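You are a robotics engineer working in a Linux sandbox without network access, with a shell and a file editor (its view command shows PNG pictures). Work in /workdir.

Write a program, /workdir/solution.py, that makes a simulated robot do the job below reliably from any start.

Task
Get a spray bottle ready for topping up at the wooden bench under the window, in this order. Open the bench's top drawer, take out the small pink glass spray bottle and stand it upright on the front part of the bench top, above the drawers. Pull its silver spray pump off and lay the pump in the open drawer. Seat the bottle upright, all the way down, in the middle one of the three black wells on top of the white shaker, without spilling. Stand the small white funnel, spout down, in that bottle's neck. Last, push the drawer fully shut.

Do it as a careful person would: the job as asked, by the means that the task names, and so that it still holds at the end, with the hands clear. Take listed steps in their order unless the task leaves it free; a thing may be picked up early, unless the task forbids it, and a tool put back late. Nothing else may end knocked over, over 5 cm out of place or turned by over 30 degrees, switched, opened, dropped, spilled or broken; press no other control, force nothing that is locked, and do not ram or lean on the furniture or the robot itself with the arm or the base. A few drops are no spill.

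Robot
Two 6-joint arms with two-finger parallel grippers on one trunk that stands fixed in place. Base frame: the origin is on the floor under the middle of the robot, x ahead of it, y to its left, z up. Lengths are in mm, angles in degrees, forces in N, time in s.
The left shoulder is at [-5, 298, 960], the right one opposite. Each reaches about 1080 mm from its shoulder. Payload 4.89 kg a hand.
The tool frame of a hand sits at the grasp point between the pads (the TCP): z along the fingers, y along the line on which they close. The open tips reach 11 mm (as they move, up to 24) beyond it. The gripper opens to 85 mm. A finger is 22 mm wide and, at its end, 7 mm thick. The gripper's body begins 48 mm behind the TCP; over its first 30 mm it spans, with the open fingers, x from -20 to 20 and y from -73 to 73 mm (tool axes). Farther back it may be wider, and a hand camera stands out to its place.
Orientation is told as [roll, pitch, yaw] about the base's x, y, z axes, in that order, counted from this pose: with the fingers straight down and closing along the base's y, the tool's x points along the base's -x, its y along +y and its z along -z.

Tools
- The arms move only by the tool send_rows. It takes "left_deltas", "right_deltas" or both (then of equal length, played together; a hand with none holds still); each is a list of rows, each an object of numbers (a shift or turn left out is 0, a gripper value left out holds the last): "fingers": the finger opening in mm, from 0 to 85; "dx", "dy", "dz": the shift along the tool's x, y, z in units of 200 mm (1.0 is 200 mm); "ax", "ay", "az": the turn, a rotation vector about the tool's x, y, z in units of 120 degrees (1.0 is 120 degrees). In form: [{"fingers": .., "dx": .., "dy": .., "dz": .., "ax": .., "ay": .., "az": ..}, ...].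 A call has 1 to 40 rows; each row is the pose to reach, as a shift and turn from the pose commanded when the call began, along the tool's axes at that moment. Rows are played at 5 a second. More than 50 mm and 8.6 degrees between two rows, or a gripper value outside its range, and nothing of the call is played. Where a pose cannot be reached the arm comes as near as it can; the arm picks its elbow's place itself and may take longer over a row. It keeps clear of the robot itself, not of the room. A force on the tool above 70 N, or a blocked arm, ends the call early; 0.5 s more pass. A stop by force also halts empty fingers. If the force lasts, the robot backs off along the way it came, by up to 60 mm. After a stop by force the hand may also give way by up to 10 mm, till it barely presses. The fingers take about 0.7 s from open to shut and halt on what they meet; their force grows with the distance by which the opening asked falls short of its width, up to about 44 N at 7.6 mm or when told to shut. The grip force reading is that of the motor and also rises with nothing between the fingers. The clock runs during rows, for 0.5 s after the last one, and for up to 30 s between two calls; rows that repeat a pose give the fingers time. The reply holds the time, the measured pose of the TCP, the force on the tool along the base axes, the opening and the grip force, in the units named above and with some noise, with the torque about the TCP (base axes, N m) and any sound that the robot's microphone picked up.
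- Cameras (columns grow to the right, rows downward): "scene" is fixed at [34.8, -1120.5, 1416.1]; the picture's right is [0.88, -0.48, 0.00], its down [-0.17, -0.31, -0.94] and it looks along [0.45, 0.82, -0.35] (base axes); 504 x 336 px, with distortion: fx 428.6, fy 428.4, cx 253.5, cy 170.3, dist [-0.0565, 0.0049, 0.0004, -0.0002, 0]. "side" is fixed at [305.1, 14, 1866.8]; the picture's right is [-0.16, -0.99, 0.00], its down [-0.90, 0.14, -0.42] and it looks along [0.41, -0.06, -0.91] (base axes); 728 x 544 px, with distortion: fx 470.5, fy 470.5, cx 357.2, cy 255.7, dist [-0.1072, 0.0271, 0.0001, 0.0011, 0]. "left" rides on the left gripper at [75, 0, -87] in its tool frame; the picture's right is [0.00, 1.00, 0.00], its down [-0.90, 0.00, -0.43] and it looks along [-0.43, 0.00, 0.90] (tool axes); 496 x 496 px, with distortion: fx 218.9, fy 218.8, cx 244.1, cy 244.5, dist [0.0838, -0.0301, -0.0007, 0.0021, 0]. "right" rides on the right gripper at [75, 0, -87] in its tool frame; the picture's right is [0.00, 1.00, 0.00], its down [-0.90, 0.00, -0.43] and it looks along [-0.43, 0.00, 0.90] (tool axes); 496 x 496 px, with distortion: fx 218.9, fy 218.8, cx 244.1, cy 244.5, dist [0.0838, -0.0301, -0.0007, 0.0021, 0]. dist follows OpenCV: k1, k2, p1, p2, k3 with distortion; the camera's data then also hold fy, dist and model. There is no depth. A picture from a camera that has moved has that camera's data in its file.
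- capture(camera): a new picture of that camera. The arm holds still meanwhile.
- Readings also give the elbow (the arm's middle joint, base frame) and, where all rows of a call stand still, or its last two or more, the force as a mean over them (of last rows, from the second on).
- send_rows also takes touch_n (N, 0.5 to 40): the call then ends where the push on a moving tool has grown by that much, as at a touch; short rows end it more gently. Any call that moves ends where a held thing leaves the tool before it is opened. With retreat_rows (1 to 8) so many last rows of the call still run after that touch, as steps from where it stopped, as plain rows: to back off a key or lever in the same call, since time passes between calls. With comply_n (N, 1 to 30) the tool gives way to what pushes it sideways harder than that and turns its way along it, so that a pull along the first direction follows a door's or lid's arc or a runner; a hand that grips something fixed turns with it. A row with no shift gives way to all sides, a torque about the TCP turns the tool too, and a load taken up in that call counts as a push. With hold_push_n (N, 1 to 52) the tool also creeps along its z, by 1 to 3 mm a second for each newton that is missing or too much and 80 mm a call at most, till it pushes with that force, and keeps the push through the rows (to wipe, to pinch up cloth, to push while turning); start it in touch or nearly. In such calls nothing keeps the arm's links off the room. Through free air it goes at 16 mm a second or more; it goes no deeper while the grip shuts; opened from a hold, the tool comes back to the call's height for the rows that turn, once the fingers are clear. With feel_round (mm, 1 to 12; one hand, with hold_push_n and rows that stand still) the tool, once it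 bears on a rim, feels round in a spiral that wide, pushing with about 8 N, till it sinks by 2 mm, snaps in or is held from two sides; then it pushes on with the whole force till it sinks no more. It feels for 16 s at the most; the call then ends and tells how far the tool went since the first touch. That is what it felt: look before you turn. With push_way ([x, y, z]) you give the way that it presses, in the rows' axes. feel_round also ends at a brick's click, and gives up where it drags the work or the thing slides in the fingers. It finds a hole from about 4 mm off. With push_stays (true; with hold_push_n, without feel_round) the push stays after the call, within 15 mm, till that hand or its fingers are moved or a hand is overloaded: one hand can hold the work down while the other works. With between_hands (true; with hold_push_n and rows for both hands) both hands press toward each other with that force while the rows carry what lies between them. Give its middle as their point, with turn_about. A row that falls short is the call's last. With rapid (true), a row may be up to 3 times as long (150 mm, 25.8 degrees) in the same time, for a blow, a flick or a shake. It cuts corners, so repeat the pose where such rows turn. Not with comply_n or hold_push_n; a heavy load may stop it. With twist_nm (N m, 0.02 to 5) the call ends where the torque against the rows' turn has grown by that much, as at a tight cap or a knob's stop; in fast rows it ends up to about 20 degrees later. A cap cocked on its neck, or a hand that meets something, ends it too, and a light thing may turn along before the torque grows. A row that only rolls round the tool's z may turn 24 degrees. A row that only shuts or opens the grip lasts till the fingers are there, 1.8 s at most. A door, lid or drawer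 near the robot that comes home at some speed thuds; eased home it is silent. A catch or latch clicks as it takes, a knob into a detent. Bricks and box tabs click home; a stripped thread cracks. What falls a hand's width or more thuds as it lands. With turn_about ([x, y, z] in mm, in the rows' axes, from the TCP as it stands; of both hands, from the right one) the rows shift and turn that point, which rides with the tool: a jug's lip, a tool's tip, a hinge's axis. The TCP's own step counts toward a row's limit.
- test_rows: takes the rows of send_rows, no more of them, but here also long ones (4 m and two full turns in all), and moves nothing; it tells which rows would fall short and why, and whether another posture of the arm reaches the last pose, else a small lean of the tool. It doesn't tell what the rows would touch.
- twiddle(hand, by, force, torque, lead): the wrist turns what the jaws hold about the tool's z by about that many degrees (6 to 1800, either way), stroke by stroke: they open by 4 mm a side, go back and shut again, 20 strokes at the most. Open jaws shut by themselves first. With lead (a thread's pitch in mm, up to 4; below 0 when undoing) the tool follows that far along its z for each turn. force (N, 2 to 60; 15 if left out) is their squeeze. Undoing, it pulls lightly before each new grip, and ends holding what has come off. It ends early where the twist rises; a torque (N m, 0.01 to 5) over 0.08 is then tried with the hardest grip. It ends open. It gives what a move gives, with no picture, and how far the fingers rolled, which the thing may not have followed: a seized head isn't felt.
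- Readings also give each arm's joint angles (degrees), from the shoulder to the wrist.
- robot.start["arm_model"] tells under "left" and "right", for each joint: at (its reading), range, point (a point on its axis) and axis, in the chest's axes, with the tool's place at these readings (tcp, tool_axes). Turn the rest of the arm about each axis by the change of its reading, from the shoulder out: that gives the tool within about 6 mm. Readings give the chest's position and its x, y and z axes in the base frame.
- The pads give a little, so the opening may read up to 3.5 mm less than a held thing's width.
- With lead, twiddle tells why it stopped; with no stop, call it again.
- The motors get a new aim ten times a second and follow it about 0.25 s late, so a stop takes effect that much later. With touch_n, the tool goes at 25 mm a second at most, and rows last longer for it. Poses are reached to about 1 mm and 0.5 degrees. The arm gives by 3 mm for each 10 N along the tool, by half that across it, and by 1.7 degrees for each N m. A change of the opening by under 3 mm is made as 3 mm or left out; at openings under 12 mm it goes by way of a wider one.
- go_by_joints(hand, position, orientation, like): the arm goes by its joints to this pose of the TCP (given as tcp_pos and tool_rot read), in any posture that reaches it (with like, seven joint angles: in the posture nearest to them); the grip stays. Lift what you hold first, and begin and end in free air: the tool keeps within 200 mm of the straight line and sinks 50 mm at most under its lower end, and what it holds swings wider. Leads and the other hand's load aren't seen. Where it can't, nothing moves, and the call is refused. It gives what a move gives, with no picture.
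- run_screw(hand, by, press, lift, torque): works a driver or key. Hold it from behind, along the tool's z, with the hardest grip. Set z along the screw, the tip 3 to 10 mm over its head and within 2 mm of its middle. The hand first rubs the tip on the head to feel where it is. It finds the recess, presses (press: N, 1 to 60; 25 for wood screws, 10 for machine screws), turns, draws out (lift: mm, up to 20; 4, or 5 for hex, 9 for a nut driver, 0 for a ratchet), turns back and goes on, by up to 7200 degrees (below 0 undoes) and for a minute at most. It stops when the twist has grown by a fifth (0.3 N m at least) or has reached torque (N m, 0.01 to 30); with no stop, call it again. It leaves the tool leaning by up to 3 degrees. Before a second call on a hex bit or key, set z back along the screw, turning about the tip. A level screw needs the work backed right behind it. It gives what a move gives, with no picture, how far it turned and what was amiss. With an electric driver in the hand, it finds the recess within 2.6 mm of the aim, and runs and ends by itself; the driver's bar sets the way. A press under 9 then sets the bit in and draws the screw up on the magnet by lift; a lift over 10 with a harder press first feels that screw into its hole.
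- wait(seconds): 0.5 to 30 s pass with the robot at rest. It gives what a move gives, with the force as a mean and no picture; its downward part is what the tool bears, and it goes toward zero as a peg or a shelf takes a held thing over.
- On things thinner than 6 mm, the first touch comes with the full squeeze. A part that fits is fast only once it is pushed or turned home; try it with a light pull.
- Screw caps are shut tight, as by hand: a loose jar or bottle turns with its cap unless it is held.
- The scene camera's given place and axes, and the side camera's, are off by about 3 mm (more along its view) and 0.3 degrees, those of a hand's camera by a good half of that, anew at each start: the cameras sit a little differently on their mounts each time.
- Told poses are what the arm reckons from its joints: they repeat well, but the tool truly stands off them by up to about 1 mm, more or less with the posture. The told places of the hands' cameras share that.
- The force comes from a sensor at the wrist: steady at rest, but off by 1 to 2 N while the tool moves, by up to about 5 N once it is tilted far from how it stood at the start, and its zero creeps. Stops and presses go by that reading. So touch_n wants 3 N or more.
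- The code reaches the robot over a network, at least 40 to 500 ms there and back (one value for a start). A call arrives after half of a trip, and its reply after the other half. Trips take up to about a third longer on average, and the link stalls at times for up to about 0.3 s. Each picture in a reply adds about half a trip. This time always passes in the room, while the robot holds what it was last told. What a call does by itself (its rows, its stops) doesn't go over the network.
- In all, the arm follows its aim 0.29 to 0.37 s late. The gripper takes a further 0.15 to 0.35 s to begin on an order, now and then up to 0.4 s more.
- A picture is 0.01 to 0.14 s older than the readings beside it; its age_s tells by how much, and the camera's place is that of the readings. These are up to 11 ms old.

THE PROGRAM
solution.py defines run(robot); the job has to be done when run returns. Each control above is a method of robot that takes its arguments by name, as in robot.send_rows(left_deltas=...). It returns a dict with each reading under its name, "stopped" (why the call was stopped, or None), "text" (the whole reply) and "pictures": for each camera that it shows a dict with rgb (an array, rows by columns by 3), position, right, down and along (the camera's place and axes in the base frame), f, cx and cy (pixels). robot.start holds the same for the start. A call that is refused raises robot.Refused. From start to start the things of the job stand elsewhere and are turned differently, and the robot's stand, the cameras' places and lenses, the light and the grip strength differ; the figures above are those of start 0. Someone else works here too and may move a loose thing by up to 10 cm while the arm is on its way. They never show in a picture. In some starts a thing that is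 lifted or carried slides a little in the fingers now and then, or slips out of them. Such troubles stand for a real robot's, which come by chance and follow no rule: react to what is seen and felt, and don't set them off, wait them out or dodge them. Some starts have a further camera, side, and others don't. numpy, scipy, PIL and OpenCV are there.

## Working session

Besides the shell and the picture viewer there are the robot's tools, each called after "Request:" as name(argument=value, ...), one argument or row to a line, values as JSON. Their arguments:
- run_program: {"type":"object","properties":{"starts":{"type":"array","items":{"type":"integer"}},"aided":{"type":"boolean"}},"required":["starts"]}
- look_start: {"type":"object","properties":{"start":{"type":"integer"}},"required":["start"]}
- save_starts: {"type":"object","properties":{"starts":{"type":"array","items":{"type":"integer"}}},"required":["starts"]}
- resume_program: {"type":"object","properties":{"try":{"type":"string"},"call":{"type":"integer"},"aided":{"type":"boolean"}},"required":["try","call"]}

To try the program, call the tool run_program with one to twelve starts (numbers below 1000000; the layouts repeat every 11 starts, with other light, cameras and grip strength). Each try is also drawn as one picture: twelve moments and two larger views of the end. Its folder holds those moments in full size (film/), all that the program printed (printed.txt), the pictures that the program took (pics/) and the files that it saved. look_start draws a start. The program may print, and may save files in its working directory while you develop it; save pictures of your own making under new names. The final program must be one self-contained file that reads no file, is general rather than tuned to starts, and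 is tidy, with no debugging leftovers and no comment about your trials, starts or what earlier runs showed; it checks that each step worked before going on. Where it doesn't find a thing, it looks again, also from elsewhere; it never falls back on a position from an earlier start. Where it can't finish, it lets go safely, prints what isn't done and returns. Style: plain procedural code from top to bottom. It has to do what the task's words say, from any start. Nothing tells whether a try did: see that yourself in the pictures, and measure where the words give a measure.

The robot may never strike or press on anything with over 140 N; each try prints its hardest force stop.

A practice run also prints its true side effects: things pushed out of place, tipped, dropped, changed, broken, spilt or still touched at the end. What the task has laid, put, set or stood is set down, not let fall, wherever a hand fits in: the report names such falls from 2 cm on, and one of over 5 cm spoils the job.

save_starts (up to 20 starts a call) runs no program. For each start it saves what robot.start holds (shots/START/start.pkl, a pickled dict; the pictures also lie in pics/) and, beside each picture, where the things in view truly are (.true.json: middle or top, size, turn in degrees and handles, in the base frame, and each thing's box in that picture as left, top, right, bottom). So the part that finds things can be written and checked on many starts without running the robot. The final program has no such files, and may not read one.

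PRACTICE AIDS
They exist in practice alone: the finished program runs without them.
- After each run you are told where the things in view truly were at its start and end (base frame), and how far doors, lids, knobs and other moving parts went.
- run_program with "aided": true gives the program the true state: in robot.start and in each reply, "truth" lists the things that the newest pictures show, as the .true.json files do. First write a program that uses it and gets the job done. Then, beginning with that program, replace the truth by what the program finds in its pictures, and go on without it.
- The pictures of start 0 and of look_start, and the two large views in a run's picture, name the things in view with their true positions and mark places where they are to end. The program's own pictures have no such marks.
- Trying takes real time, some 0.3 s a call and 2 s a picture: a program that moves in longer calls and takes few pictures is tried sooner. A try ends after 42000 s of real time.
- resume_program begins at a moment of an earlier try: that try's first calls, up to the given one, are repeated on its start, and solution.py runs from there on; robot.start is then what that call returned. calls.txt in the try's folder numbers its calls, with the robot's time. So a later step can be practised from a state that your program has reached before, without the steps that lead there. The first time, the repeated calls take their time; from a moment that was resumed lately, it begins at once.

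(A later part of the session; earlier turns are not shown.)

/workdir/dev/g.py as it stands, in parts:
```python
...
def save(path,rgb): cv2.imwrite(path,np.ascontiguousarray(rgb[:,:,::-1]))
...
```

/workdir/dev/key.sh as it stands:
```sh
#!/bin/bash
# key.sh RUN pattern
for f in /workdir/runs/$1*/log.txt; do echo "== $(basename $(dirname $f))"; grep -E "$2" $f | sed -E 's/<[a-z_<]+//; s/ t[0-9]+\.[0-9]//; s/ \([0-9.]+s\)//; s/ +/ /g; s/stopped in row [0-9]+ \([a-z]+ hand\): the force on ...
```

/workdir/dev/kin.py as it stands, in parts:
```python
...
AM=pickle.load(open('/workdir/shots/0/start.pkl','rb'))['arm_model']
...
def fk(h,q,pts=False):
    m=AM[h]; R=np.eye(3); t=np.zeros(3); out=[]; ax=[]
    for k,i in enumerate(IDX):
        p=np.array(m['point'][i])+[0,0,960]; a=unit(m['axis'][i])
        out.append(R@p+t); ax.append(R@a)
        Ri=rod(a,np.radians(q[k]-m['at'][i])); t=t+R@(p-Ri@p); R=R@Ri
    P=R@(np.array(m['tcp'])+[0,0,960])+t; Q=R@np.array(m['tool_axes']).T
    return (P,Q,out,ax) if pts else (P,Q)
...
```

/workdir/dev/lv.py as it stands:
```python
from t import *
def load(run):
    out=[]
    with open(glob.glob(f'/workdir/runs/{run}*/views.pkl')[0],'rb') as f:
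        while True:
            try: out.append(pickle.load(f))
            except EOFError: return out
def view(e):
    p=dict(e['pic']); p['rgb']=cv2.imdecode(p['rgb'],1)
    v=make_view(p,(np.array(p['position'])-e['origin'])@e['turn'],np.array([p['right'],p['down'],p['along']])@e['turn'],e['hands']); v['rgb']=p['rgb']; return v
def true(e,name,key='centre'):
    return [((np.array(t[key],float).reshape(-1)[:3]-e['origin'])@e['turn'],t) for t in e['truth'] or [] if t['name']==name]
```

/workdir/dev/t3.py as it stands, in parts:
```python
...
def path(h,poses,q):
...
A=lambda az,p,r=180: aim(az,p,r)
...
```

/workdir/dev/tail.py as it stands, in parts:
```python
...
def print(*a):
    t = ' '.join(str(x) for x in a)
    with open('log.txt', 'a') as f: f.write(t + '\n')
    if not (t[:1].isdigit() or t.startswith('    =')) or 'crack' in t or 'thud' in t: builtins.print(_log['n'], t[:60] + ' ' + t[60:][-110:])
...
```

Request:
run_program(
  starts=[4,5,6,8,9,10],
  aided=true,
)

```text
start 4: the program ran to its end; ended at 348 s after 146 calls; force stops 0; side effects: small funnel is still touched; picture: runs/018_start4/film.png
truly, at the start (base frame, mm): top closure drawer middle [893.0, -250.0, 756.0], slid to 0.0 (shut 0.0, open 354.0); bottling bench front top [760.0, -120.0, 900.0], turned -90.0 degrees; shaker middle well top [970.0, -160.0, 984.0], turned -90.0 degrees; funnel middle [739.0, 140.0, 926.0], turned -98.0 degrees; spray flacon middle [740.0, -370.0, 937.0], turned -180.0 degrees; spray pump middle [809.0, -422.0, 919.0], turned -90.0 degrees; spray flacon middle [740.0, 300.0, 937.0], turned -180.0 degrees
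truly, at the end (base frame, mm): top closure drawer middle [556.0, -250.0, 756.0], slid to 337.1 (shut 0.0, open 354.0); spray flacon middle [969.0, -161.0, 1021.0], turned 180.0 degrees; bottling bench front top [760.0, -120.0, 900.0], turned -90.0 degrees; top closure drawer inside top [539.0, -250.0, 717.0], turned -90.0 degrees; shaker middle well top [970.0, -160.0, 984.0], turned -90.0 degrees; funnel middle [882.0, -156.0, 1095.0], turned -50.0 degrees; shaker tray middle [970.0, -160.0, 997.0], slid to 0.0 (shut 0.0, open 12.0); shaker speed dial middle [850.0, -235.0, 938.0], turned to 0.0 degrees (shut 0.0, open 180.0); shaker middle [970.0, -160.0, 935.0], turned -90.0 degrees; piston filler dose dial middle [950.0, 125.0, 985.0], turned to 90.0 degrees (shut 0.0, open 180.0); piston filler middle [930.0, 170.0, 1060.0], turned -90.0 degrees; piston filler lever middle [944.0, 236.0, 1209.0], turned to -0.0 degrees (shut 0.0, open 65.0); shaker plug middle [1178.0, -200.0, 995.0], turned -90.0 degrees; spray flacon middle [740.0, -370.0, 937.0], turned -180.0 degrees; shaker cord middle [1136.0, -182.0, 919.0]; batch beaker middle [1030.0, -380.0, 948.0], turned -90.0 degrees
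truly, parts that move: top closure drawer slides from 0 (shut) to 354 (open) mm: 0 at the start, 0 to 337.1 on the way, 337.1 at the end; shaker speed dial turns from 0 (shut) to 180 (open) degrees: 0 at the start, 0 to 0 on the way, 0 at the end; shaker tray slides from 0 (shut) to 12 (open) mm: 0 at the start, 0 to 0 on the way, 0 at the end; middle closure drawer slides from 0 (shut) to 354 (open) mm: 0 at the start, 0 to 0 on the way, 0 at the end; piston filler dose dial turns from 0 (shut) to 180 (open) degrees: 90 at the start, 90 to 90 on the way, 90 at the end; piston filler lever turns from 0 (shut) to 65 (open) degrees: -0 at the start, -0 to -0 on the way, -0 at the end; air rinser valve plate slides from 0 (shut) to 5 (open) mm: -0 at the start, -0 to -0 on the way, -0 at the end
143 TROUBLE place_funnel the right hand cannot reach [ 317.  108 . 1143.]

start 5: the program ran to its end; ended at 171 s after 73 calls; force stops 0; side effects: filled/cap is still touched; picture: runs/018_start5/film.png
truly, at the start (base frame, mm): top closure drawer middle [843.0, -150.0, 756.0], slid to 0.0 (shut 0.0, open 354.0); bottling bench front top [710.0, -20.0, 900.0], turned -90.0 degrees; shaker middle well top [920.0, -60.0, 984.0], turned -90.0 degrees; funnel middle [721.0, 247.0, 926.0], turned 7.0 degrees
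truly, at the end (base frame, mm): top closure drawer middle [507.0, -150.0, 756.0], slid to 335.8 (shut 0.0, open 354.0); spray flacon middle [681.0, -91.0, 937.0], turned -179.0 degrees; bottling bench front top [710.0, -20.0, 900.0], turned -90.0 degrees; top closure drawer inside top [491.0, -150.0, 717.0], turned -90.0 degrees; shaker middle well top [920.0, -60.0, 984.0], turned -90.0 degrees; funnel middle [721.0, 247.0, 926.0], turned 7.0 degrees; spray pump middle [456.0, -236.0, 757.0], turned 21.0 degrees; spare cap middle [436.0, -150.0, 731.0], turned 180.0 degrees; spare cap middle [506.0, -212.0, 731.0], turned 180.0 degrees; spare cap middle [433.0, -271.0, 731.0], turned 180.0 degrees; spare cap middle [364.0, -210.0, 731.0], turned 180.0 degrees; spare cap middle [506.0, -149.0, 731.0], turned 180.0 degrees; spare cap middle [505.0, -269.0, 731.0], turned -180.0 degrees; spare cap middle [365.0, -152.0, 731.0], turned -180.0 degrees; spare cap middle [363.0, -269.0, 731.0], turned 180.0 degrees; spare cap middle [435.0, -329.0, 731.0], turned 180.0 degrees
truly, parts that move: top closure drawer slides from 0 (shut) to 354 (open) mm: 0 at the start, 0 to 336.6 on the way, 335.8 at the end; laser engraver door turns from 0 (shut) to 110 (open) degrees: 0 at the start, 0 to 0 on the way, 0 at the end; shaker speed dial turns from 0 (shut) to 180 (open) degrees: 0 at the start, 0 to 0 on the way, 0 at the end; shaker tray slides from 0 (shut) to 12 (open) mm: 0 at the start, 0 to 0 on the way, 0 at the end; laser engraver start button slides from 0 (shut) to 3 (open) mm: -0 at the start, -0 to -0 on the way, -0 at the end; middle closure drawer slides from 0 (shut) to 354 (open) mm: 0 at the start, 0 to 0 on the way, 0 at the end; piston filler dose dial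 turns from 0 (shut) to 180 (open) degrees: 90 at the start, 90 to 90 on the way, 90 at the end; piston filler lever turns from 0 (shut) to 65 (open) degrees: -0 at the start, -0 to -0 on the way, -0 at the end
70 TROUBLE lay_pump the pump did not come down on the drawer's  floor

start 6: the program ran to its end; ended at 139 s after 70 calls; force stops 0; side effects: none; picture: runs/018_start6/film.png
truly, at the start (base frame, mm): top closure drawer middle [843.0, -200.0, 756.0], slid to 0.0 (shut 0.0, open 354.0); bottling bench front top [710.0, -70.0, 900.0], turned -90.0 degrees; shaker middle well top [920.0, -110.0, 984.0], turned -90.0 degrees; funnel middle [674.0, 130.0, 926.0], turned -44.0 degrees; spray flacon middle [690.0, -320.0, 937.0], turned -180.0 degrees
truly, at the end (base frame, mm): top closure drawer middle [507.0, -200.0, 756.0], slid to 336.1 (shut 0.0, open 354.0); spray flacon middle [680.0, -141.0, 937.0], turned -180.0 degrees; bottling bench front top [710.0, -70.0, 900.0], turned -90.0 degrees; top closure drawer inside top [490.0, -200.0, 717.0], turned -90.0 degrees; shaker middle well top [920.0, -110.0, 984.0], turned -90.0 degrees; funnel middle [674.0, 130.0, 926.0], turned -44.0 degrees; spray flacon middle [690.0, -320.0, 937.0], turned -180.0 degrees; spray pump middle [513.0, -280.0, 735.0], turned 135.0 degrees; spare cap middle [491.0, -262.0, 731.0], turned 179.0 degrees; spare cap middle [491.0, -199.0, 731.0], turned 180.0 degrees; spare cap middle [491.0, -319.0, 731.0], turned 180.0 degrees; spare cap middle [490.0, -140.0, 731.0], turned 180.0 degrees; spray pump middle [759.0, -372.0, 919.0], turned -90.0 degrees; spare cap middle [421.0, -200.0, 731.0], turned 180.0 degrees; spare cap middle [419.0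, -321.0, 731.0], turned -180.0 degrees; spare cap middle [488.0, -380.0, 731.0], turned 180.0 degrees
truly, parts that move: top closure drawer slides from 0 (shut) to 354 (open) mm: 0 at the start, 0 to 336.1 on the way, 336.1 at the end; laser engraver door turns from 0 (shut) to 110 (open) degrees: 0 at the start, 0 to 0 on the way, 0 at the end; shaker speed dial turns from 0 (shut) to 180 (open) degrees: 0 at the start, 0 to 0 on the way, 0 at the end; shaker tray slides from 0 (shut) to 12 (open) mm: 0 at the start, 0 to 0 on the way, 0 at the end; middle closure drawer slides from 0 (shut) to 354 (open) mm: 0 at the start, 0 to 0 on the way, 0 at the end; piston filler dose dial turns from 0 (shut) to 180 (open) degrees: 90 at the start, 90 to 90 on the way, 90 at the end; piston filler lever turns from 0 (shut) to 65 (open) degrees: -0 at the start, -0 to -0 on the way, -0 at the end
67 67 lay_pump l t138.6 [-83.9 -35.9 931.1] F[-0.3  0.7  0.6] w ud', 'stopped in row 3 (left hand): the held thing left the tool; the commanded pose is now the measured one']
67 TROUBLE lay_pump the left hand was stopped: stopped in row 3  (left hand): the held thing left the tool; the commanded pose is now the measured one

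start 8: the program ran to its end; ended at 428 s after 180 calls; force stops 0; side effects: small funnel is still touched; picture: runs/018_start8/film.png
truly, at the start (base frame, mm): top closure drawer middle [843.0, -150.0, 756.0], slid to 0.0 (shut 0.0, open 354.0); bottling bench front top [710.0, -20.0, 900.0], turned -90.0 degrees; shaker middle well top [920.0, -60.0, 984.0], turned -90.0 degrees; funnel middle [708.0, 127.0, 926.0], turned 53.0 degrees; spray flacon middle [690.0, -270.0, 937.0], turned -180.0 degrees; laser engraver door middle [769.0, -541.0, 1039.0], turned to 0.0 degrees (shut 0.0, open 110.0); spray pump middle [759.0, -322.0, 919.0], turned -90.0 degrees; laser engraver start button middle [756.0, -715.0, 1050.0], slid to -0.0 (shut 0.0, open 3.0); shaker speed dial middle [800.0, -135.0, 938.0], turned to 0.0 degrees (shut 0.0, open 180.0)
truly, at the end (base frame, mm): top closure drawer middle [505.0, -150.0, 756.0], slid to 338.4 (shut 0.0, open 354.0); spray flacon middle [918.0, -61.0, 1021.0], turned -138.0 degrees; bottling bench front top [710.0, -20.0, 900.0], turned -90.0 degrees; top closure drawer inside top [488.0, -150.0, 717.0], turned -90.0 degrees; shaker middle well top [920.0, -60.0, 984.0], turned -90.0 degrees; funnel middle [826.0, -52.0, 1095.0], turned 155.0 degrees; shaker tray middle [920.0, -60.0, 997.0], slid to -0.0 (shut 0.0, open 12.0); shaker speed dial middle [800.0, -135.0, 938.0], turned to 0.0 degrees (shut 0.0, open 180.0); shaker middle [920.0, -60.0, 935.0], turned -90.0 degrees; piston filler dose dial middle [900.0, 225.0, 985.0], turned to 90.0 degrees (shut 0.0, open 180.0); piston filler middle [880.0, 270.0, 1060.0], turned -90.0 degrees; piston filler lever middle [894.0,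 336.0, 1209.0], turned to -0.0 degrees (shut 0.0, open 65.0); shaker plug middle [1128.0, -100.0, 995.0], turned -90.0 degrees; spray flacon middle [690.0, -270.0, 937.0], turned -180.0 degrees; shaker cord middle [1086.0, -82.0, 919.0]; batch beaker middle [980.0, -280.0, 948.0], turned -90.0 degrees
truly, parts that move: top closure drawer slides from 0 (shut) to 354 (open) mm: 0 at the start, 0 to 338.4 on the way, 338.4 at the end; laser engraver door turns from 0 (shut) to 110 (open) degrees: 0 at the start, 0 to 0 on the way, 0 at the end; laser engraver start button slides from 0 (shut) to 3 (open) mm: -0 at the start, -0 to -0 on the way, -0 at the end; shaker speed dial turns from 0 (shut) to 180 (open) degrees: 0 at the start, 0 to 0 on the way, 0 at the end; shaker tray slides from 0 (shut) to 12 (open) mm: 0 at the start, 0 to 0 on the way, -0 at the end; middle closure drawer slides from 0 (shut) to 354 (open) mm: 0 at the start, 0 to 0 on the way, 0 at the end; piston filler dose dial turns from 0 (shut) to 180 (open) degrees: 90 at the start, 90 to 90 on the way, 90 at the end; piston filler lever turns from 0 (shut) to 65 (open) degrees: -0 at the start, -0 to -0 on the way, -0 at the end
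89 TROUBLE seat_bottle the bottle is no longer where it was see n
106 TROUBLE seat_bottle the bottle is no longer where it was see n
177 TROUBLE place_funnel the right hand cannot reach [ 312.  106 . 1143.]

start 9: the program ran to its end; ended at 329 s after 146 calls; force stops 0; side effects: small funnel is still touched; picture: runs/018_start9/film.png
truly, at the start (base frame, mm): top closure drawer middle [893.0, -250.0, 756.0], slid to 0.0 (shut 0.0, open 354.0); bottling bench front top [760.0, -120.0, 900.0], turned -90.0 degrees; shaker middle well top [970.0, -160.0, 984.0], turned -90.0 degrees; funnel middle [725.0, 148.0, 926.0], turned 41.0 degrees; laser engraver door middle [819.0, -641.0, 1039.0], turned to 0.0 degrees (shut 0.0, open 110.0); spray flacon middle [740.0, -370.0, 937.0], turned 180.0 degrees; spray pump middle [809.0, -423.0, 919.0], turned -90.0 degrees; laser engraver start button middle [805.0, -815.0, 1050.0], slid to -0.0 (shut 0.0, open 3.0); laser engraver power switch middle [806.0, -815.0, 995.0], turned to -10.0 degrees (shut -10.0, open 10.0)
truly, at the end (base frame, mm): top closure drawer middle [553.0, -250.0, 756.0], slid to 339.9 (shut 0.0, open 354.0); spray flacon middle [969.0, -159.0, 1021.0], turned 179.0 degrees; bottling bench front top [760.0, -120.0, 900.0], turned -90.0 degrees; top closure drawer inside top [536.0, -250.0, 717.0], turned -90.0 degrees; shaker middle well top [970.0, -160.0, 984.0], turned -90.0 degrees; funnel middle [873.0, -152.0, 1094.0], turned 166.0 degrees; shaker tray middle [970.0, -160.0, 997.0], slid to -0.4 (shut 0.0, open 12.0); shaker speed dial middle [850.0, -235.0, 938.0], turned to 0.0 degrees (shut 0.0, open 180.0); shaker middle [970.0, -160.0, 935.0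], turned -90.0 degrees; piston filler dose dial middle [950.0, 125.0, 985.0], turned to 90.0 degrees (shut 0.0, open 180.0); piston filler middle [930.0, 170.0, 1060.0], turned -90.0 degrees; piston filler lever middle [944.0, 236.0, 1209.0], turned to -0.0 degrees (shut 0.0, open 65.0); shaker plug middle [1178.0, -200.0, 995.0], turned -90.0 degrees; spray flacon middle [740.0, -370.0, 937.0], turned 180.0 degrees; shaker cord middle [1136.0, -183.0, 919.0]; batch beaker middle [1030.0, -380.0, 948.0], turned -90.0 degrees
truly, parts that move: top closure drawer slides from 0 (shut) to 354 (open) mm: 0 at the start, 0 to 339.9 on the way, 339.9 at the end; laser engraver door turns from 0 (shut) to 110 (open) degrees: 0 at the start, 0 to 0 on the way, 0 at the end; laser engraver start button slides from 0 (shut) to 3 (open) mm: -0 at the start, -0 to -0 on the way, -0 at the end; laser engraver power switch turns from -10 (shut) to 10 (open) degrees: -10 at the start, -10 to -10 on the way, -10 at the end; shaker speed dial turns from 0 (shut) to 180 (open) degrees: 0 at the start, 0 to 0 on the way, 0 at the end; shaker tray slides from 0 (shut) to 12 (open) mm: 0 at the start, -0.4 to 0 on the way, -0.4 at the end; middle closure drawer slides from 0 (shut) to 354 (open) mm: 0 at the start, 0 to 0 on the way, 0 at the end; piston filler dose dial turns from 0 (shut) to 180 (open) degrees: 90 at the start, 90 to 90 on the way, 90 at the end
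143 TROUBLE place_funnel the right hand cannot reach [ 312.  109 . 1142.]

start 10: the program ran to its end; ended at 154 s after 73 calls; force stops 0; side effects: filled/cap is still touched; bottling closure is still touched; picture: runs/018_start10/film.png
truly, at the start (base frame, mm): top closure drawer middle [843.0, -200.0, 756.0], slid to 0.0 (shut 0.0, open 354.0); bottling bench front top [710.0, -70.0, 900.0], turned -90.0 degrees; shaker middle well top [920.0, -110.0, 984.0], turned -90.0 degrees; funnel middle [659.0, 119.0, 926.0], turned -40.0 degrees
truly, at the end (base frame, mm): top closure drawer middle [505.0, -200.0, 756.0], slid to 338.0 (shut 0.0, open 354.0); spray flacon middle [680.0, -142.0, 937.0], turned -180.0 degrees; bottling bench front top [710.0, -70.0, 900.0], turned -90.0 degrees; top closure drawer inside top [488.0, -200.0, 717.0], turned -90.0 degrees; shaker middle well top [920.0, -110.0, 984.0], turned -90.0 degrees; funnel middle [659.0, 119.0, 926.0], turned -40.0 degrees; spray pump middle [468.0, -286.0, 749.0], turned 20.0 degrees; spare cap middle [515.0, -262.0, 731.0], turned -180.0 degrees; spare cap middle [445.0, -200.0, 731.0], turned 180.0 degrees; spare cap middle [442.0, -321.0, 731.0], turned -180.0 degrees; spare cap middle [514.0, -199.0, 731.0], turned -180.0 degrees; spare cap middle [514.0, -319.0, 731.0], turned 180.0 degrees; spare cap middle [373.0, -260.0, 731.0], turned -180.0 degrees; spare cap middle [374.0, -202.0, 731.0], turned -180.0 degrees; spare cap middle [372.0, -319.0, 731.0], turned 180.0 degrees; spare cap middle [444.0, -379.0, 731.0], turned 180.0 degrees
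truly, parts that move: top closure drawer slides from 0 (shut) to 354 (open) mm: 0 at the start, 0 to 338 on the way, 338 at the end; laser engraver door turns from 0 (shut) to 110 (open) degrees: 0 at the start, 0 to 0 on the way, 0 at the end; shaker speed dial turns from 0 (shut) to 180 (open) degrees: 0 at the start, 0 to 0 on the way, 0 at the end; shaker tray slides from 0 (shut) to 12 (open) mm: 0 at the start, 0 to 0 on the way, 0 at the end; middle closure drawer slides from 0 (shut) to 354 (open) mm: 0 at the start, 0 to 0 on the way, 0 at the end; piston filler dose dial turns from 0 (shut) to 180 (open) degrees: 90 at the start, 90 to 90 on the way, 90 at the end; piston filler lever turns from 0 (shut) to 65 (open) degrees: -0 at the start, -0 to -0 on the way, -0 at the end
70 TROUBLE lay_pump the pump did not come down on the drawer's  floor
```

```bash
cd /workdir/dev; for s in 5 10; do ./key.sh 018_start$s "pump_spot|^(5[3-6]|6[0-9]|70) " 170; done; ./key.sh 018_start6 "^(5[2-9]|6[0-9]|70) " 170
```

```text
== 018_start5
53 pull_pump l [ 49.6 198.3 1068.7] F[ 1.3 -0.3 1.2] w23.8/29.8 other F[-2.4 1.2 2. ] w39.3/29.0
54 lower r [ 42.6 54.1 927.6] F[-2.4 1.3 2.7] w39.3/29.6 other F[ 1.5 -0.1 1.3] w23.8/29.9 >> ["TOUCH
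55 grip r [ 42.6 54.1 927.6] F[-2.4 1.1 2.1] w70.3/0.0 other F[ 1.5 -0.2 1.4] w23.8/29.9
56 back_off r [ -9.6 17.4 955.2] F[-2.6 1.2 1.8] w70.3/0.0 other F[ 1.4 -0.2 1.4] w23.8/30.3
60 drawer_views l [-121.2 90.3 965.3] F[0. 0.4 0.4] w23.8/29.8
61 drawer_views PIC left flacon [ 50.4 60. 937. ] y-179.0 t0 | funnel [ 92.6 397.8 926. ] y7.0 t0 | y pump [-142.4 90.3 941. ] y-90.0 t55
62 drawer_views l [-89.9 19.9 964.9] F[ 0.2 0.2 -0.5] w23.8/30.1
63 drawer_views PIC left flacon [ 50.4 60. 937. ] y-179.0 t0 | funnel [ 92.6 397.8 926. ] y7.0 t0 | y pump [-110.9 20.1 940. ] y-90.0 t55
64 drawer_views l [-120.5 -50.1 964.7] F[ 0.6 0.2 -0.2] w23.8/29.6
65 drawer_views PIC left flacon [ 50.4 60. 937. ] y-179.0 t0 | funnel [ 92.6 397.8 926. ] y7.0 t0 | y pump [-141.3 -49.7 940. ] y-90.0 t55
 = pump_spot lay_pump (array([-188.6, -52. , 741. ]), np.float64(-70.0), np.float64(16.511511529523098))
66 lay_pump l [-188.3 -52.1 961.5] F[ 2.2 0.4 -0.1] w23.8/30.2
67 lay_pump l [-188.5 -51.8 781.1] F[1.3 0.7 0.4] w23.8/30.0
68 lay_pump PIC left flacon [ 50.4 60. 937. ] y-179.0 t0 | funnel [ 92.6 397.8 926. ] y7.0 t0 | y pump [-178.5 -79.5 770. ] y21.0 t85
69 lower l [-186. -53.5 765. ] F[1.3 0.4 0.1] w23.8/30.0 >> ['the left forearm leant on something, up to 104 N', 'hardest press of base, trunk or arm so far: 102 N', 'sto
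70 lower l [-186.5 -54.8 767.2] F[ 1.3 0.7 -0.5] w23.8/30.1 >> ['the left forearm leant on something, up to 77 N', 'hardest press of base, trunk or arm so far: 102 N', 's
== 018_start10
53 pull_pump l [ 50.7 199.1 1068. ] F[ 2.5 -3.9 -1. ] w23.8/26.1 other F[ 0.7 -2.3 -2.7] w39.3/26.7
54 lower r [ 42.8 54.7 928.3] F[ 1.1 -2.5 -2.4] w39.3/26.7 other F[ 2.5 -4.3 -0.4] w23.8/27.0 >> ["TOUCH
55 grip r [ 42.8 54.7 928.3] F[ 0.9 -2.8 -2.8] w70.3/0.1 other F[ 2.9 -4.1 -1.1] w23.8/26.8
56 back_off r [ -9.2 17.2 956. ] F[ 0.4 -3.5 -3.1] w70.3/0.0 other F[ 2.7 -4. -0.9] w23.8/26.7
60 drawer_views l [-120.3 89.5 965.6] F[ 0.3 -0.2 0.2] w23.8/27.0
61 drawer_views PIC left flacon [ 49.5 58.6 937. ] y-180.0 t0 | funnel [ 30.2 319.7 926. ] y-40.0 t0 | y pump [-140.3 88.8 940. ] y-89.0 t55
62 drawer_views l [-91.3 20.3 964.2] F[-0.6 -0.1 -0.2] w23.8/26.4
63 drawer_views PIC left flacon [ 49.5 58.6 937. ] y-180.0 t0 | funnel [ 30.2 319.7 926. ] y-40.0 t0 | y pump [-111.7 19.6 939. ] y-89.0 t55
64 drawer_views l [-122.3 -50. 965.3] F[-0.2 0.3 -0.4] w22.4/27.0
65 drawer_views PIC left flacon [ 49.5 58.6 937. ] y-180.0 t0 | funnel [ 30.2 319.7 926. ] y-40.0 t0 | y pump [-143.2 -50.2 942. ] y-101.0 t56
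 = pump_spot lay_pump (array([-178.7, -52. , 741. ]), np.float64(-70.0), np.float64(14.486049356551362))
66 lay_pump l [-178.3 -51.6 961.4] F[ 2.6 -2.2 -0.3] w22.4/26.4
67 lay_pump l [-179.2 -52.4 781.1] F[ 1.7 -2.2 -0.1] w22.1/27.3
68 lay_pump PIC left flacon [ 49.5 58.6 937. ] y-180.0 t0 | funnel [ 30.2 319.7 926. ] y-40.0 t0 | y pump [-169.4 -80. 773. ] y20.0 t89
69 lower l [-176.1 -54.3 754.1] F[ 1.7 -2.6 -0.5] w22.1/27.0 >> ['the left forearm leant on something, up to 72 N', 'hardest press of base, trunk or arm so far: 69 N', 's
70 lower l [-174.1 -55.7 756.4] F[ 1.8 -2.9 0. ] w22.1/26.2 >> ['the left forearm leant on something, up to 79 N', 'hardest press of base, trunk or arm so far: 78 N', 'st
== 018_start6
52 pull_pump l [ 50. 68.2 1068. ] F[-1.1 1.2 -0.3] w23.5/42.6 other F[0.4 0.7 1.1] w39.1/43.2
53 pull_pump l [ 49.7 197.4 1068.6] F[-1.5 1.1 -0.1] w23.5/42.3 other F[0.9 1. 0.7] w39.1/42.2
54 lower r [ 42.4 54.4 928.2] F[1.3 1.3 1.4] w39.1/42.0 other F[-1.5 1.3 -0.5] w23.5/43.5 >> ["TOUCH
55 grip r [ 42.4 54.4 928.2] F[0.8 1.1 1. ] w69.9/0.1 other F[-1.2 1.3 0. ] w23.5/42.9
56 back_off r [ -9.9 16.9 956.7] F[1. 2. 0.7] w69.9/0.0 other F[-1.3 1.3 -0.4] w23.5/42.8
57 park r [ -10.4 17.1 1079.7] F[0.8 1.5 0.7] w69.9/0.1 other F[-0.9 1.2 -0.1] w23.5/43.1
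58 park r [-231.6 -358.4 1249.2] F[-0.6 0. 0.4] w85.3/0.0 other F[-0.7 1.7 -0.6] w23.5/42.6
59 lay_pump l [ -59.5 150.3 1049.8] F[ 0.1 0.6 -0.1] w23.5/43.2
60 drawer_views l [-120.9 90.8 965.1] F[0.1 0.9 0.4] w23.5/43.1
61 drawer_views PIC left flacon [ 49.4 59.5 937. ] y-180.0 t0 | funnel [ 44.3 330.5 926. ] y-44.0 t0 | y pump [-140.5 91.1 939. ] y-90.0 t56
62 drawer_views l [-89.4 19.8 965.2] F[-0.5 0.2 -0.3] w23.5/42.8
63 drawer_views PIC left flacon [ 49.4 59.5 937. ] y-180.0 t0 | funnel [ 44.3 330.5 926. ] y-44.0 t0 | y pump [-109.7 20. 939. ] y-89.0 t56
64 drawer_views l [-119.7 -50.6 964.8] F[0.1 0.4 0.6] w23.5/43.0
65 drawer_views PIC left flacon [ 49.4 59.5 937. ] y-180.0 t0 | funnel [ 44.3 330.5 926. ] y-44.0 t0 | y pump [-138.9 -50.9 939. ] y-89.0 t55
66 lay_pump l [-84. -35.7 960.9] F[-1.1 1.2 -0.7] w23.5/42.3
67 lay_pump l [-83.9 -35.9 931.1] F[-0.3 0.7 0.6] w0.0/31.9 >> ['heard: thud', 'stopped in row 3 (left hand): the held thing left the tool; the commanded pose is now the 
68 PIC left flacon [ 49.4 59.5 937. ] y-180.0 t0 | funnel [ 44.3 330.5 926. ] y-44.0 t0 | y pump [-118. -78.9 735. ] y135.0 t108
69 PIC right flacon [ 49.4 59.5 937. ] y-180.0 t0 | funnel [ 44.3 330.5 926. ] y-44.0 t0 | y pump [-118. -78.9 735. ] y135.0 t108
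70 PIC scene flacon [ 49.4 59.5 937. ] y-180.0 t0 | funnel [ 44.3 330.5 926. ] y-44.0 t0 | y pump [-118. -78.9 735. ] y135.0 t108
```

```bash
cd /workdir/dev; ./key.sh 018_start8 "^(8[3-9]|9[0-2]|10[1-7]|12[0-9]) .*PIC|standing|held|closest" 130 | sed -E 's/ \| funnel.*//' | tail -42; cat > t5.py <<'E'
from t3 import *
import prog as P
def seg_gap(a,b,box):
    p=a+np.linspace(0,1,40)[:,None]*(b-a); return np.linalg.norm(p-np.clip(p,*box),axis=1).min()
def gaps(h,q,O,front):
    Pp,Q,o,a=fk(h,q,True); o=[x-O for x in o]; w3=Pp-O-Q[:,2]*242
    n=a[3]; w1=o[3]+n*((o[2]-o[3])@n)   # forearm end, in the forearm's plane
    w2=w3-a[4]*((w3-o[3])@a[4])
    boxes=[((front-20,-230,0),(front,230,866)),((front,195,0),(0,210,866)),((front,-210,0),(0,-195,866)),((0,-999,873),(999,999,900))]
    return w2,w3,o,a,boxes
if __name__=='__main__':
    print(np.round(AM['left']['point']).tolist(), np.round(AM['left']['axis'],2).tolist(), AM['left']['tcp'], AM['left']['at'])
    for O,L,az,p,tag in (((630,-150,0),(-186,-53,765),-70,60,'hit'),((630,-200,0),(-176,-54,754),-70,60,'hit'),((630,-200,0),(-138,-47,742),-70,60,'ok'),((630,-150,0),(-186,-53,741),-70,72,''),((630,-150,0),(-186,-53,741),-90,72,''),((630,-150,0),(-186,-53,741),-110,72,'')):
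        O=np.array(O,float); r=path('left',[(O+[-110,-50,980],A(0,90)),(O+L+[0,0,200],A(az,p,0)),(O+L,A(az,p,0))],qL); q=np.array(r[-1],float)
        Pp,Q,o,a=fk('left',q,True); print(tag,az,p,q,[np.round(x-O).astype(int).tolist() for x in o[2:]],np.round(Pp-O-242*Q[:,2]))
E
python t5.py
```

```text
== 018_start8
 = best_fit standing [-187.6 -17. 717. ] score 0.37
 = best_fit standing [ 50.9 59.5 900. ] score 0.44
 = best_fit standing [ 50.6 59.5 900. ] score 0.45
 = best_fit standing [ 61.1 65.4 900. ] score 0.32
83 find_well PIC right flacon [ 51.6 60.3 937. ] y-135.0 t0 | well [290.5 89.6 984. ]
86 hover PIC right flacon [ 51.6 60.3 937. ] y-135.0 t0
 = best_fit standing [ 49.6 60.4 900. ] score 0.43
89 take_from_side PIC right flacon [ 51.6 60.3 937. ] y-135.0 t0
 = best_fit standing [ 88.8 65.9 900. ] score 0.37
90 PIC left flacon [ 51.6 60.3 937. ] y-135.0 t0
91 PIC right flacon [ 51.6 60.3 937. ] y-135.0 t0
92 PIC scene flacon [ 51.6 60.3 937. ] y-135.0 t0
103 hover PIC right flacon [ 51.6 60.3 937. ] y-135.0 t0
 = best_fit standing [ 50.5 60. 900. ] score 0.43
106 take_from_side PIC right flacon [ 51.6 60.3 937. ] y-135.0 t0
 = best_fit standing [ 88.5 65.8 900. ] score 0.36
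107 PIC left flacon [ 51.6 60.3 937. ] y-135.0 t0
120 hover PIC right flacon [ 51.6 60.3 937. ] y-135.0 t0
 = best_fit standing [ 50. 60.2 900. ] score 0.42
123 take_from_side PIC right flacon [ 51.6 60.3 937. ] y-135.0 t0
 = best_fit standing [ 54.8 60.9 900. ] score 0.36
 = held seat_bottle [ 286.8 89. 1039.4] axis [0.03, 0.005, 1.0] score 0.33
 = best_fit standing [286. 89.1 984. ] score 0.27
 = closest see_seated [291.2 88.5 980.9] axis [-0.032, 0.01, 0.999] score 0.35
 = best_fit standing [ 74.9 270.8 900. ] score 0.54
 = best_fit standing [ 74. 273.2 900. ] score 0.76
 = best_fit standing [ 74.1 273.2 900. ] score 0.64
 = held hand_over [ 85. 158.6 996.7] axis [0.003, 0.996, 0.084] score 0.70
[[60.0, 420.0, 0.0], [-5.0, 298.0, 0.0], [-5.0, 298.0, 0.0], [12.0, 438.0, 422.0], [348.0, 257.0, 515.0], [288.0, 145.0, 515.0], [376.0, 98.0, 415.0]] [[0.0, 0.0, -1.0], [0.47, 0.88, 0.0], [0.0, 0.0, 0.0], [0.47, 0.88, 0.0], [-0.47, -0.88, 0.0], [0.88, -0.47, -0.0], [0.0, -0.0, 1.0]] [375.6, 98.4, 272.6] [28.27, -6.8, 0.0, 83.11, 76.25, 90.05, 28.32]
hit -70 60 [ 43.  45. 103. 175.  77. 157.] [[-355, 360, 1260], [-203, 218, 928], [-290, 125, 928], [-208, 18, 887]] [-225.   65.  973.]
hit -70 60 [ 46.  50.  93. 171.  78. 159.] [[-349, 381, 1233], [-185, 211, 920], [-276, 123, 920], [-198, 12, 881]] [-215.   60.  967.]
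ok -70 60 [ 43.  53.  90. 170.  77. 157.] [[-327, 383, 1216], [-154, 223, 903], [-241, 130, 903], [-159, 22, 861]] [-176.   69.  948.]
 -70 72 [ 45.  47.  96. 159.  83. 156.] [[-355, 345, 1250], [-188, 178, 937], [-278, 89, 937], [-200, -7, 869]] [-210.   21.  964.]
 -90 72 [ 43.  47.  94. 153.  77. 135.] [[-347, 353, 1250], [-167, 185, 945], [-254, 92, 945], [-183, -5, 871]] [-182.   25.  966.]
 -110 72 [ 42.  47.  91. 145.  73. 113.] [[-344, 357, 1250], [-149, 181, 959], [-234, 87, 959], [-171, -9, 876]] [-160.   21.  971.]
```

```bash
cd /workdir/dev; grep -E "^(69|70) " ../runs/018_start5/log.txt | cut -c1-420; grep -E "^(7[89]) " ../runs/015_start3/log.txt | cut -c1-150; python - <<'E'
from lv import *
ims=[]
for run,n in (('018_start5',72),('018_start5',73),('018_start8',89)):
    e=[e for e in load(run) if e['n']==n][0]; im=cv2.imdecode(e['pic']['rgb'],1)
    c=np.zeros((496,504,3),np.uint8); c[:im.shape[0],:im.shape[1]]=im; ims.append(cv2.resize(c,None,fx=1.3,fy=1.3,interpolation=cv2.INTER_CUBIC))
save('m.png',np.hstack(ims))
E
```

```text
69 lower<lay_pump l t166.3 [-186.   -53.5  765. ] F[1.3 0.4 0.1] w23.8/30.0 >> ['the left forearm leant on something, up to 104 N', 'hardest press of base, trunk or arm so far: 102 N', 'stops so far: 1', 'stopped in row 14 (left hand): the arm was blocked (forearm on something outside); the commanded pose is now the measured one']
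70 lower<lay_pump l t169.4 [-186.5  -54.8  767.2] F[ 1.3  0.7 -0.5] w23.8/30.1 >> ['the left forearm leant on something, up to 77 N', 'hardest press of base, trunk or arm so far: 102 N', 'stops so far: 2', 'stopped in row 9 (left hand): the arm was blocked (forearm on something outside); the commanded pose is now the measured one']
78 lay_pump l t195.4 [-138.1  -46.8  771.1] F[-1.9 -0.6  2.2] w22.3/39.9
79 lower<lay_pump l t199.0 [-138.2  -46.8  742.5] F[-1.5 -1.   3. ] w22.3/39.9 >> ["stopped in row 14 (left hand): the force on the tool changed by as
```

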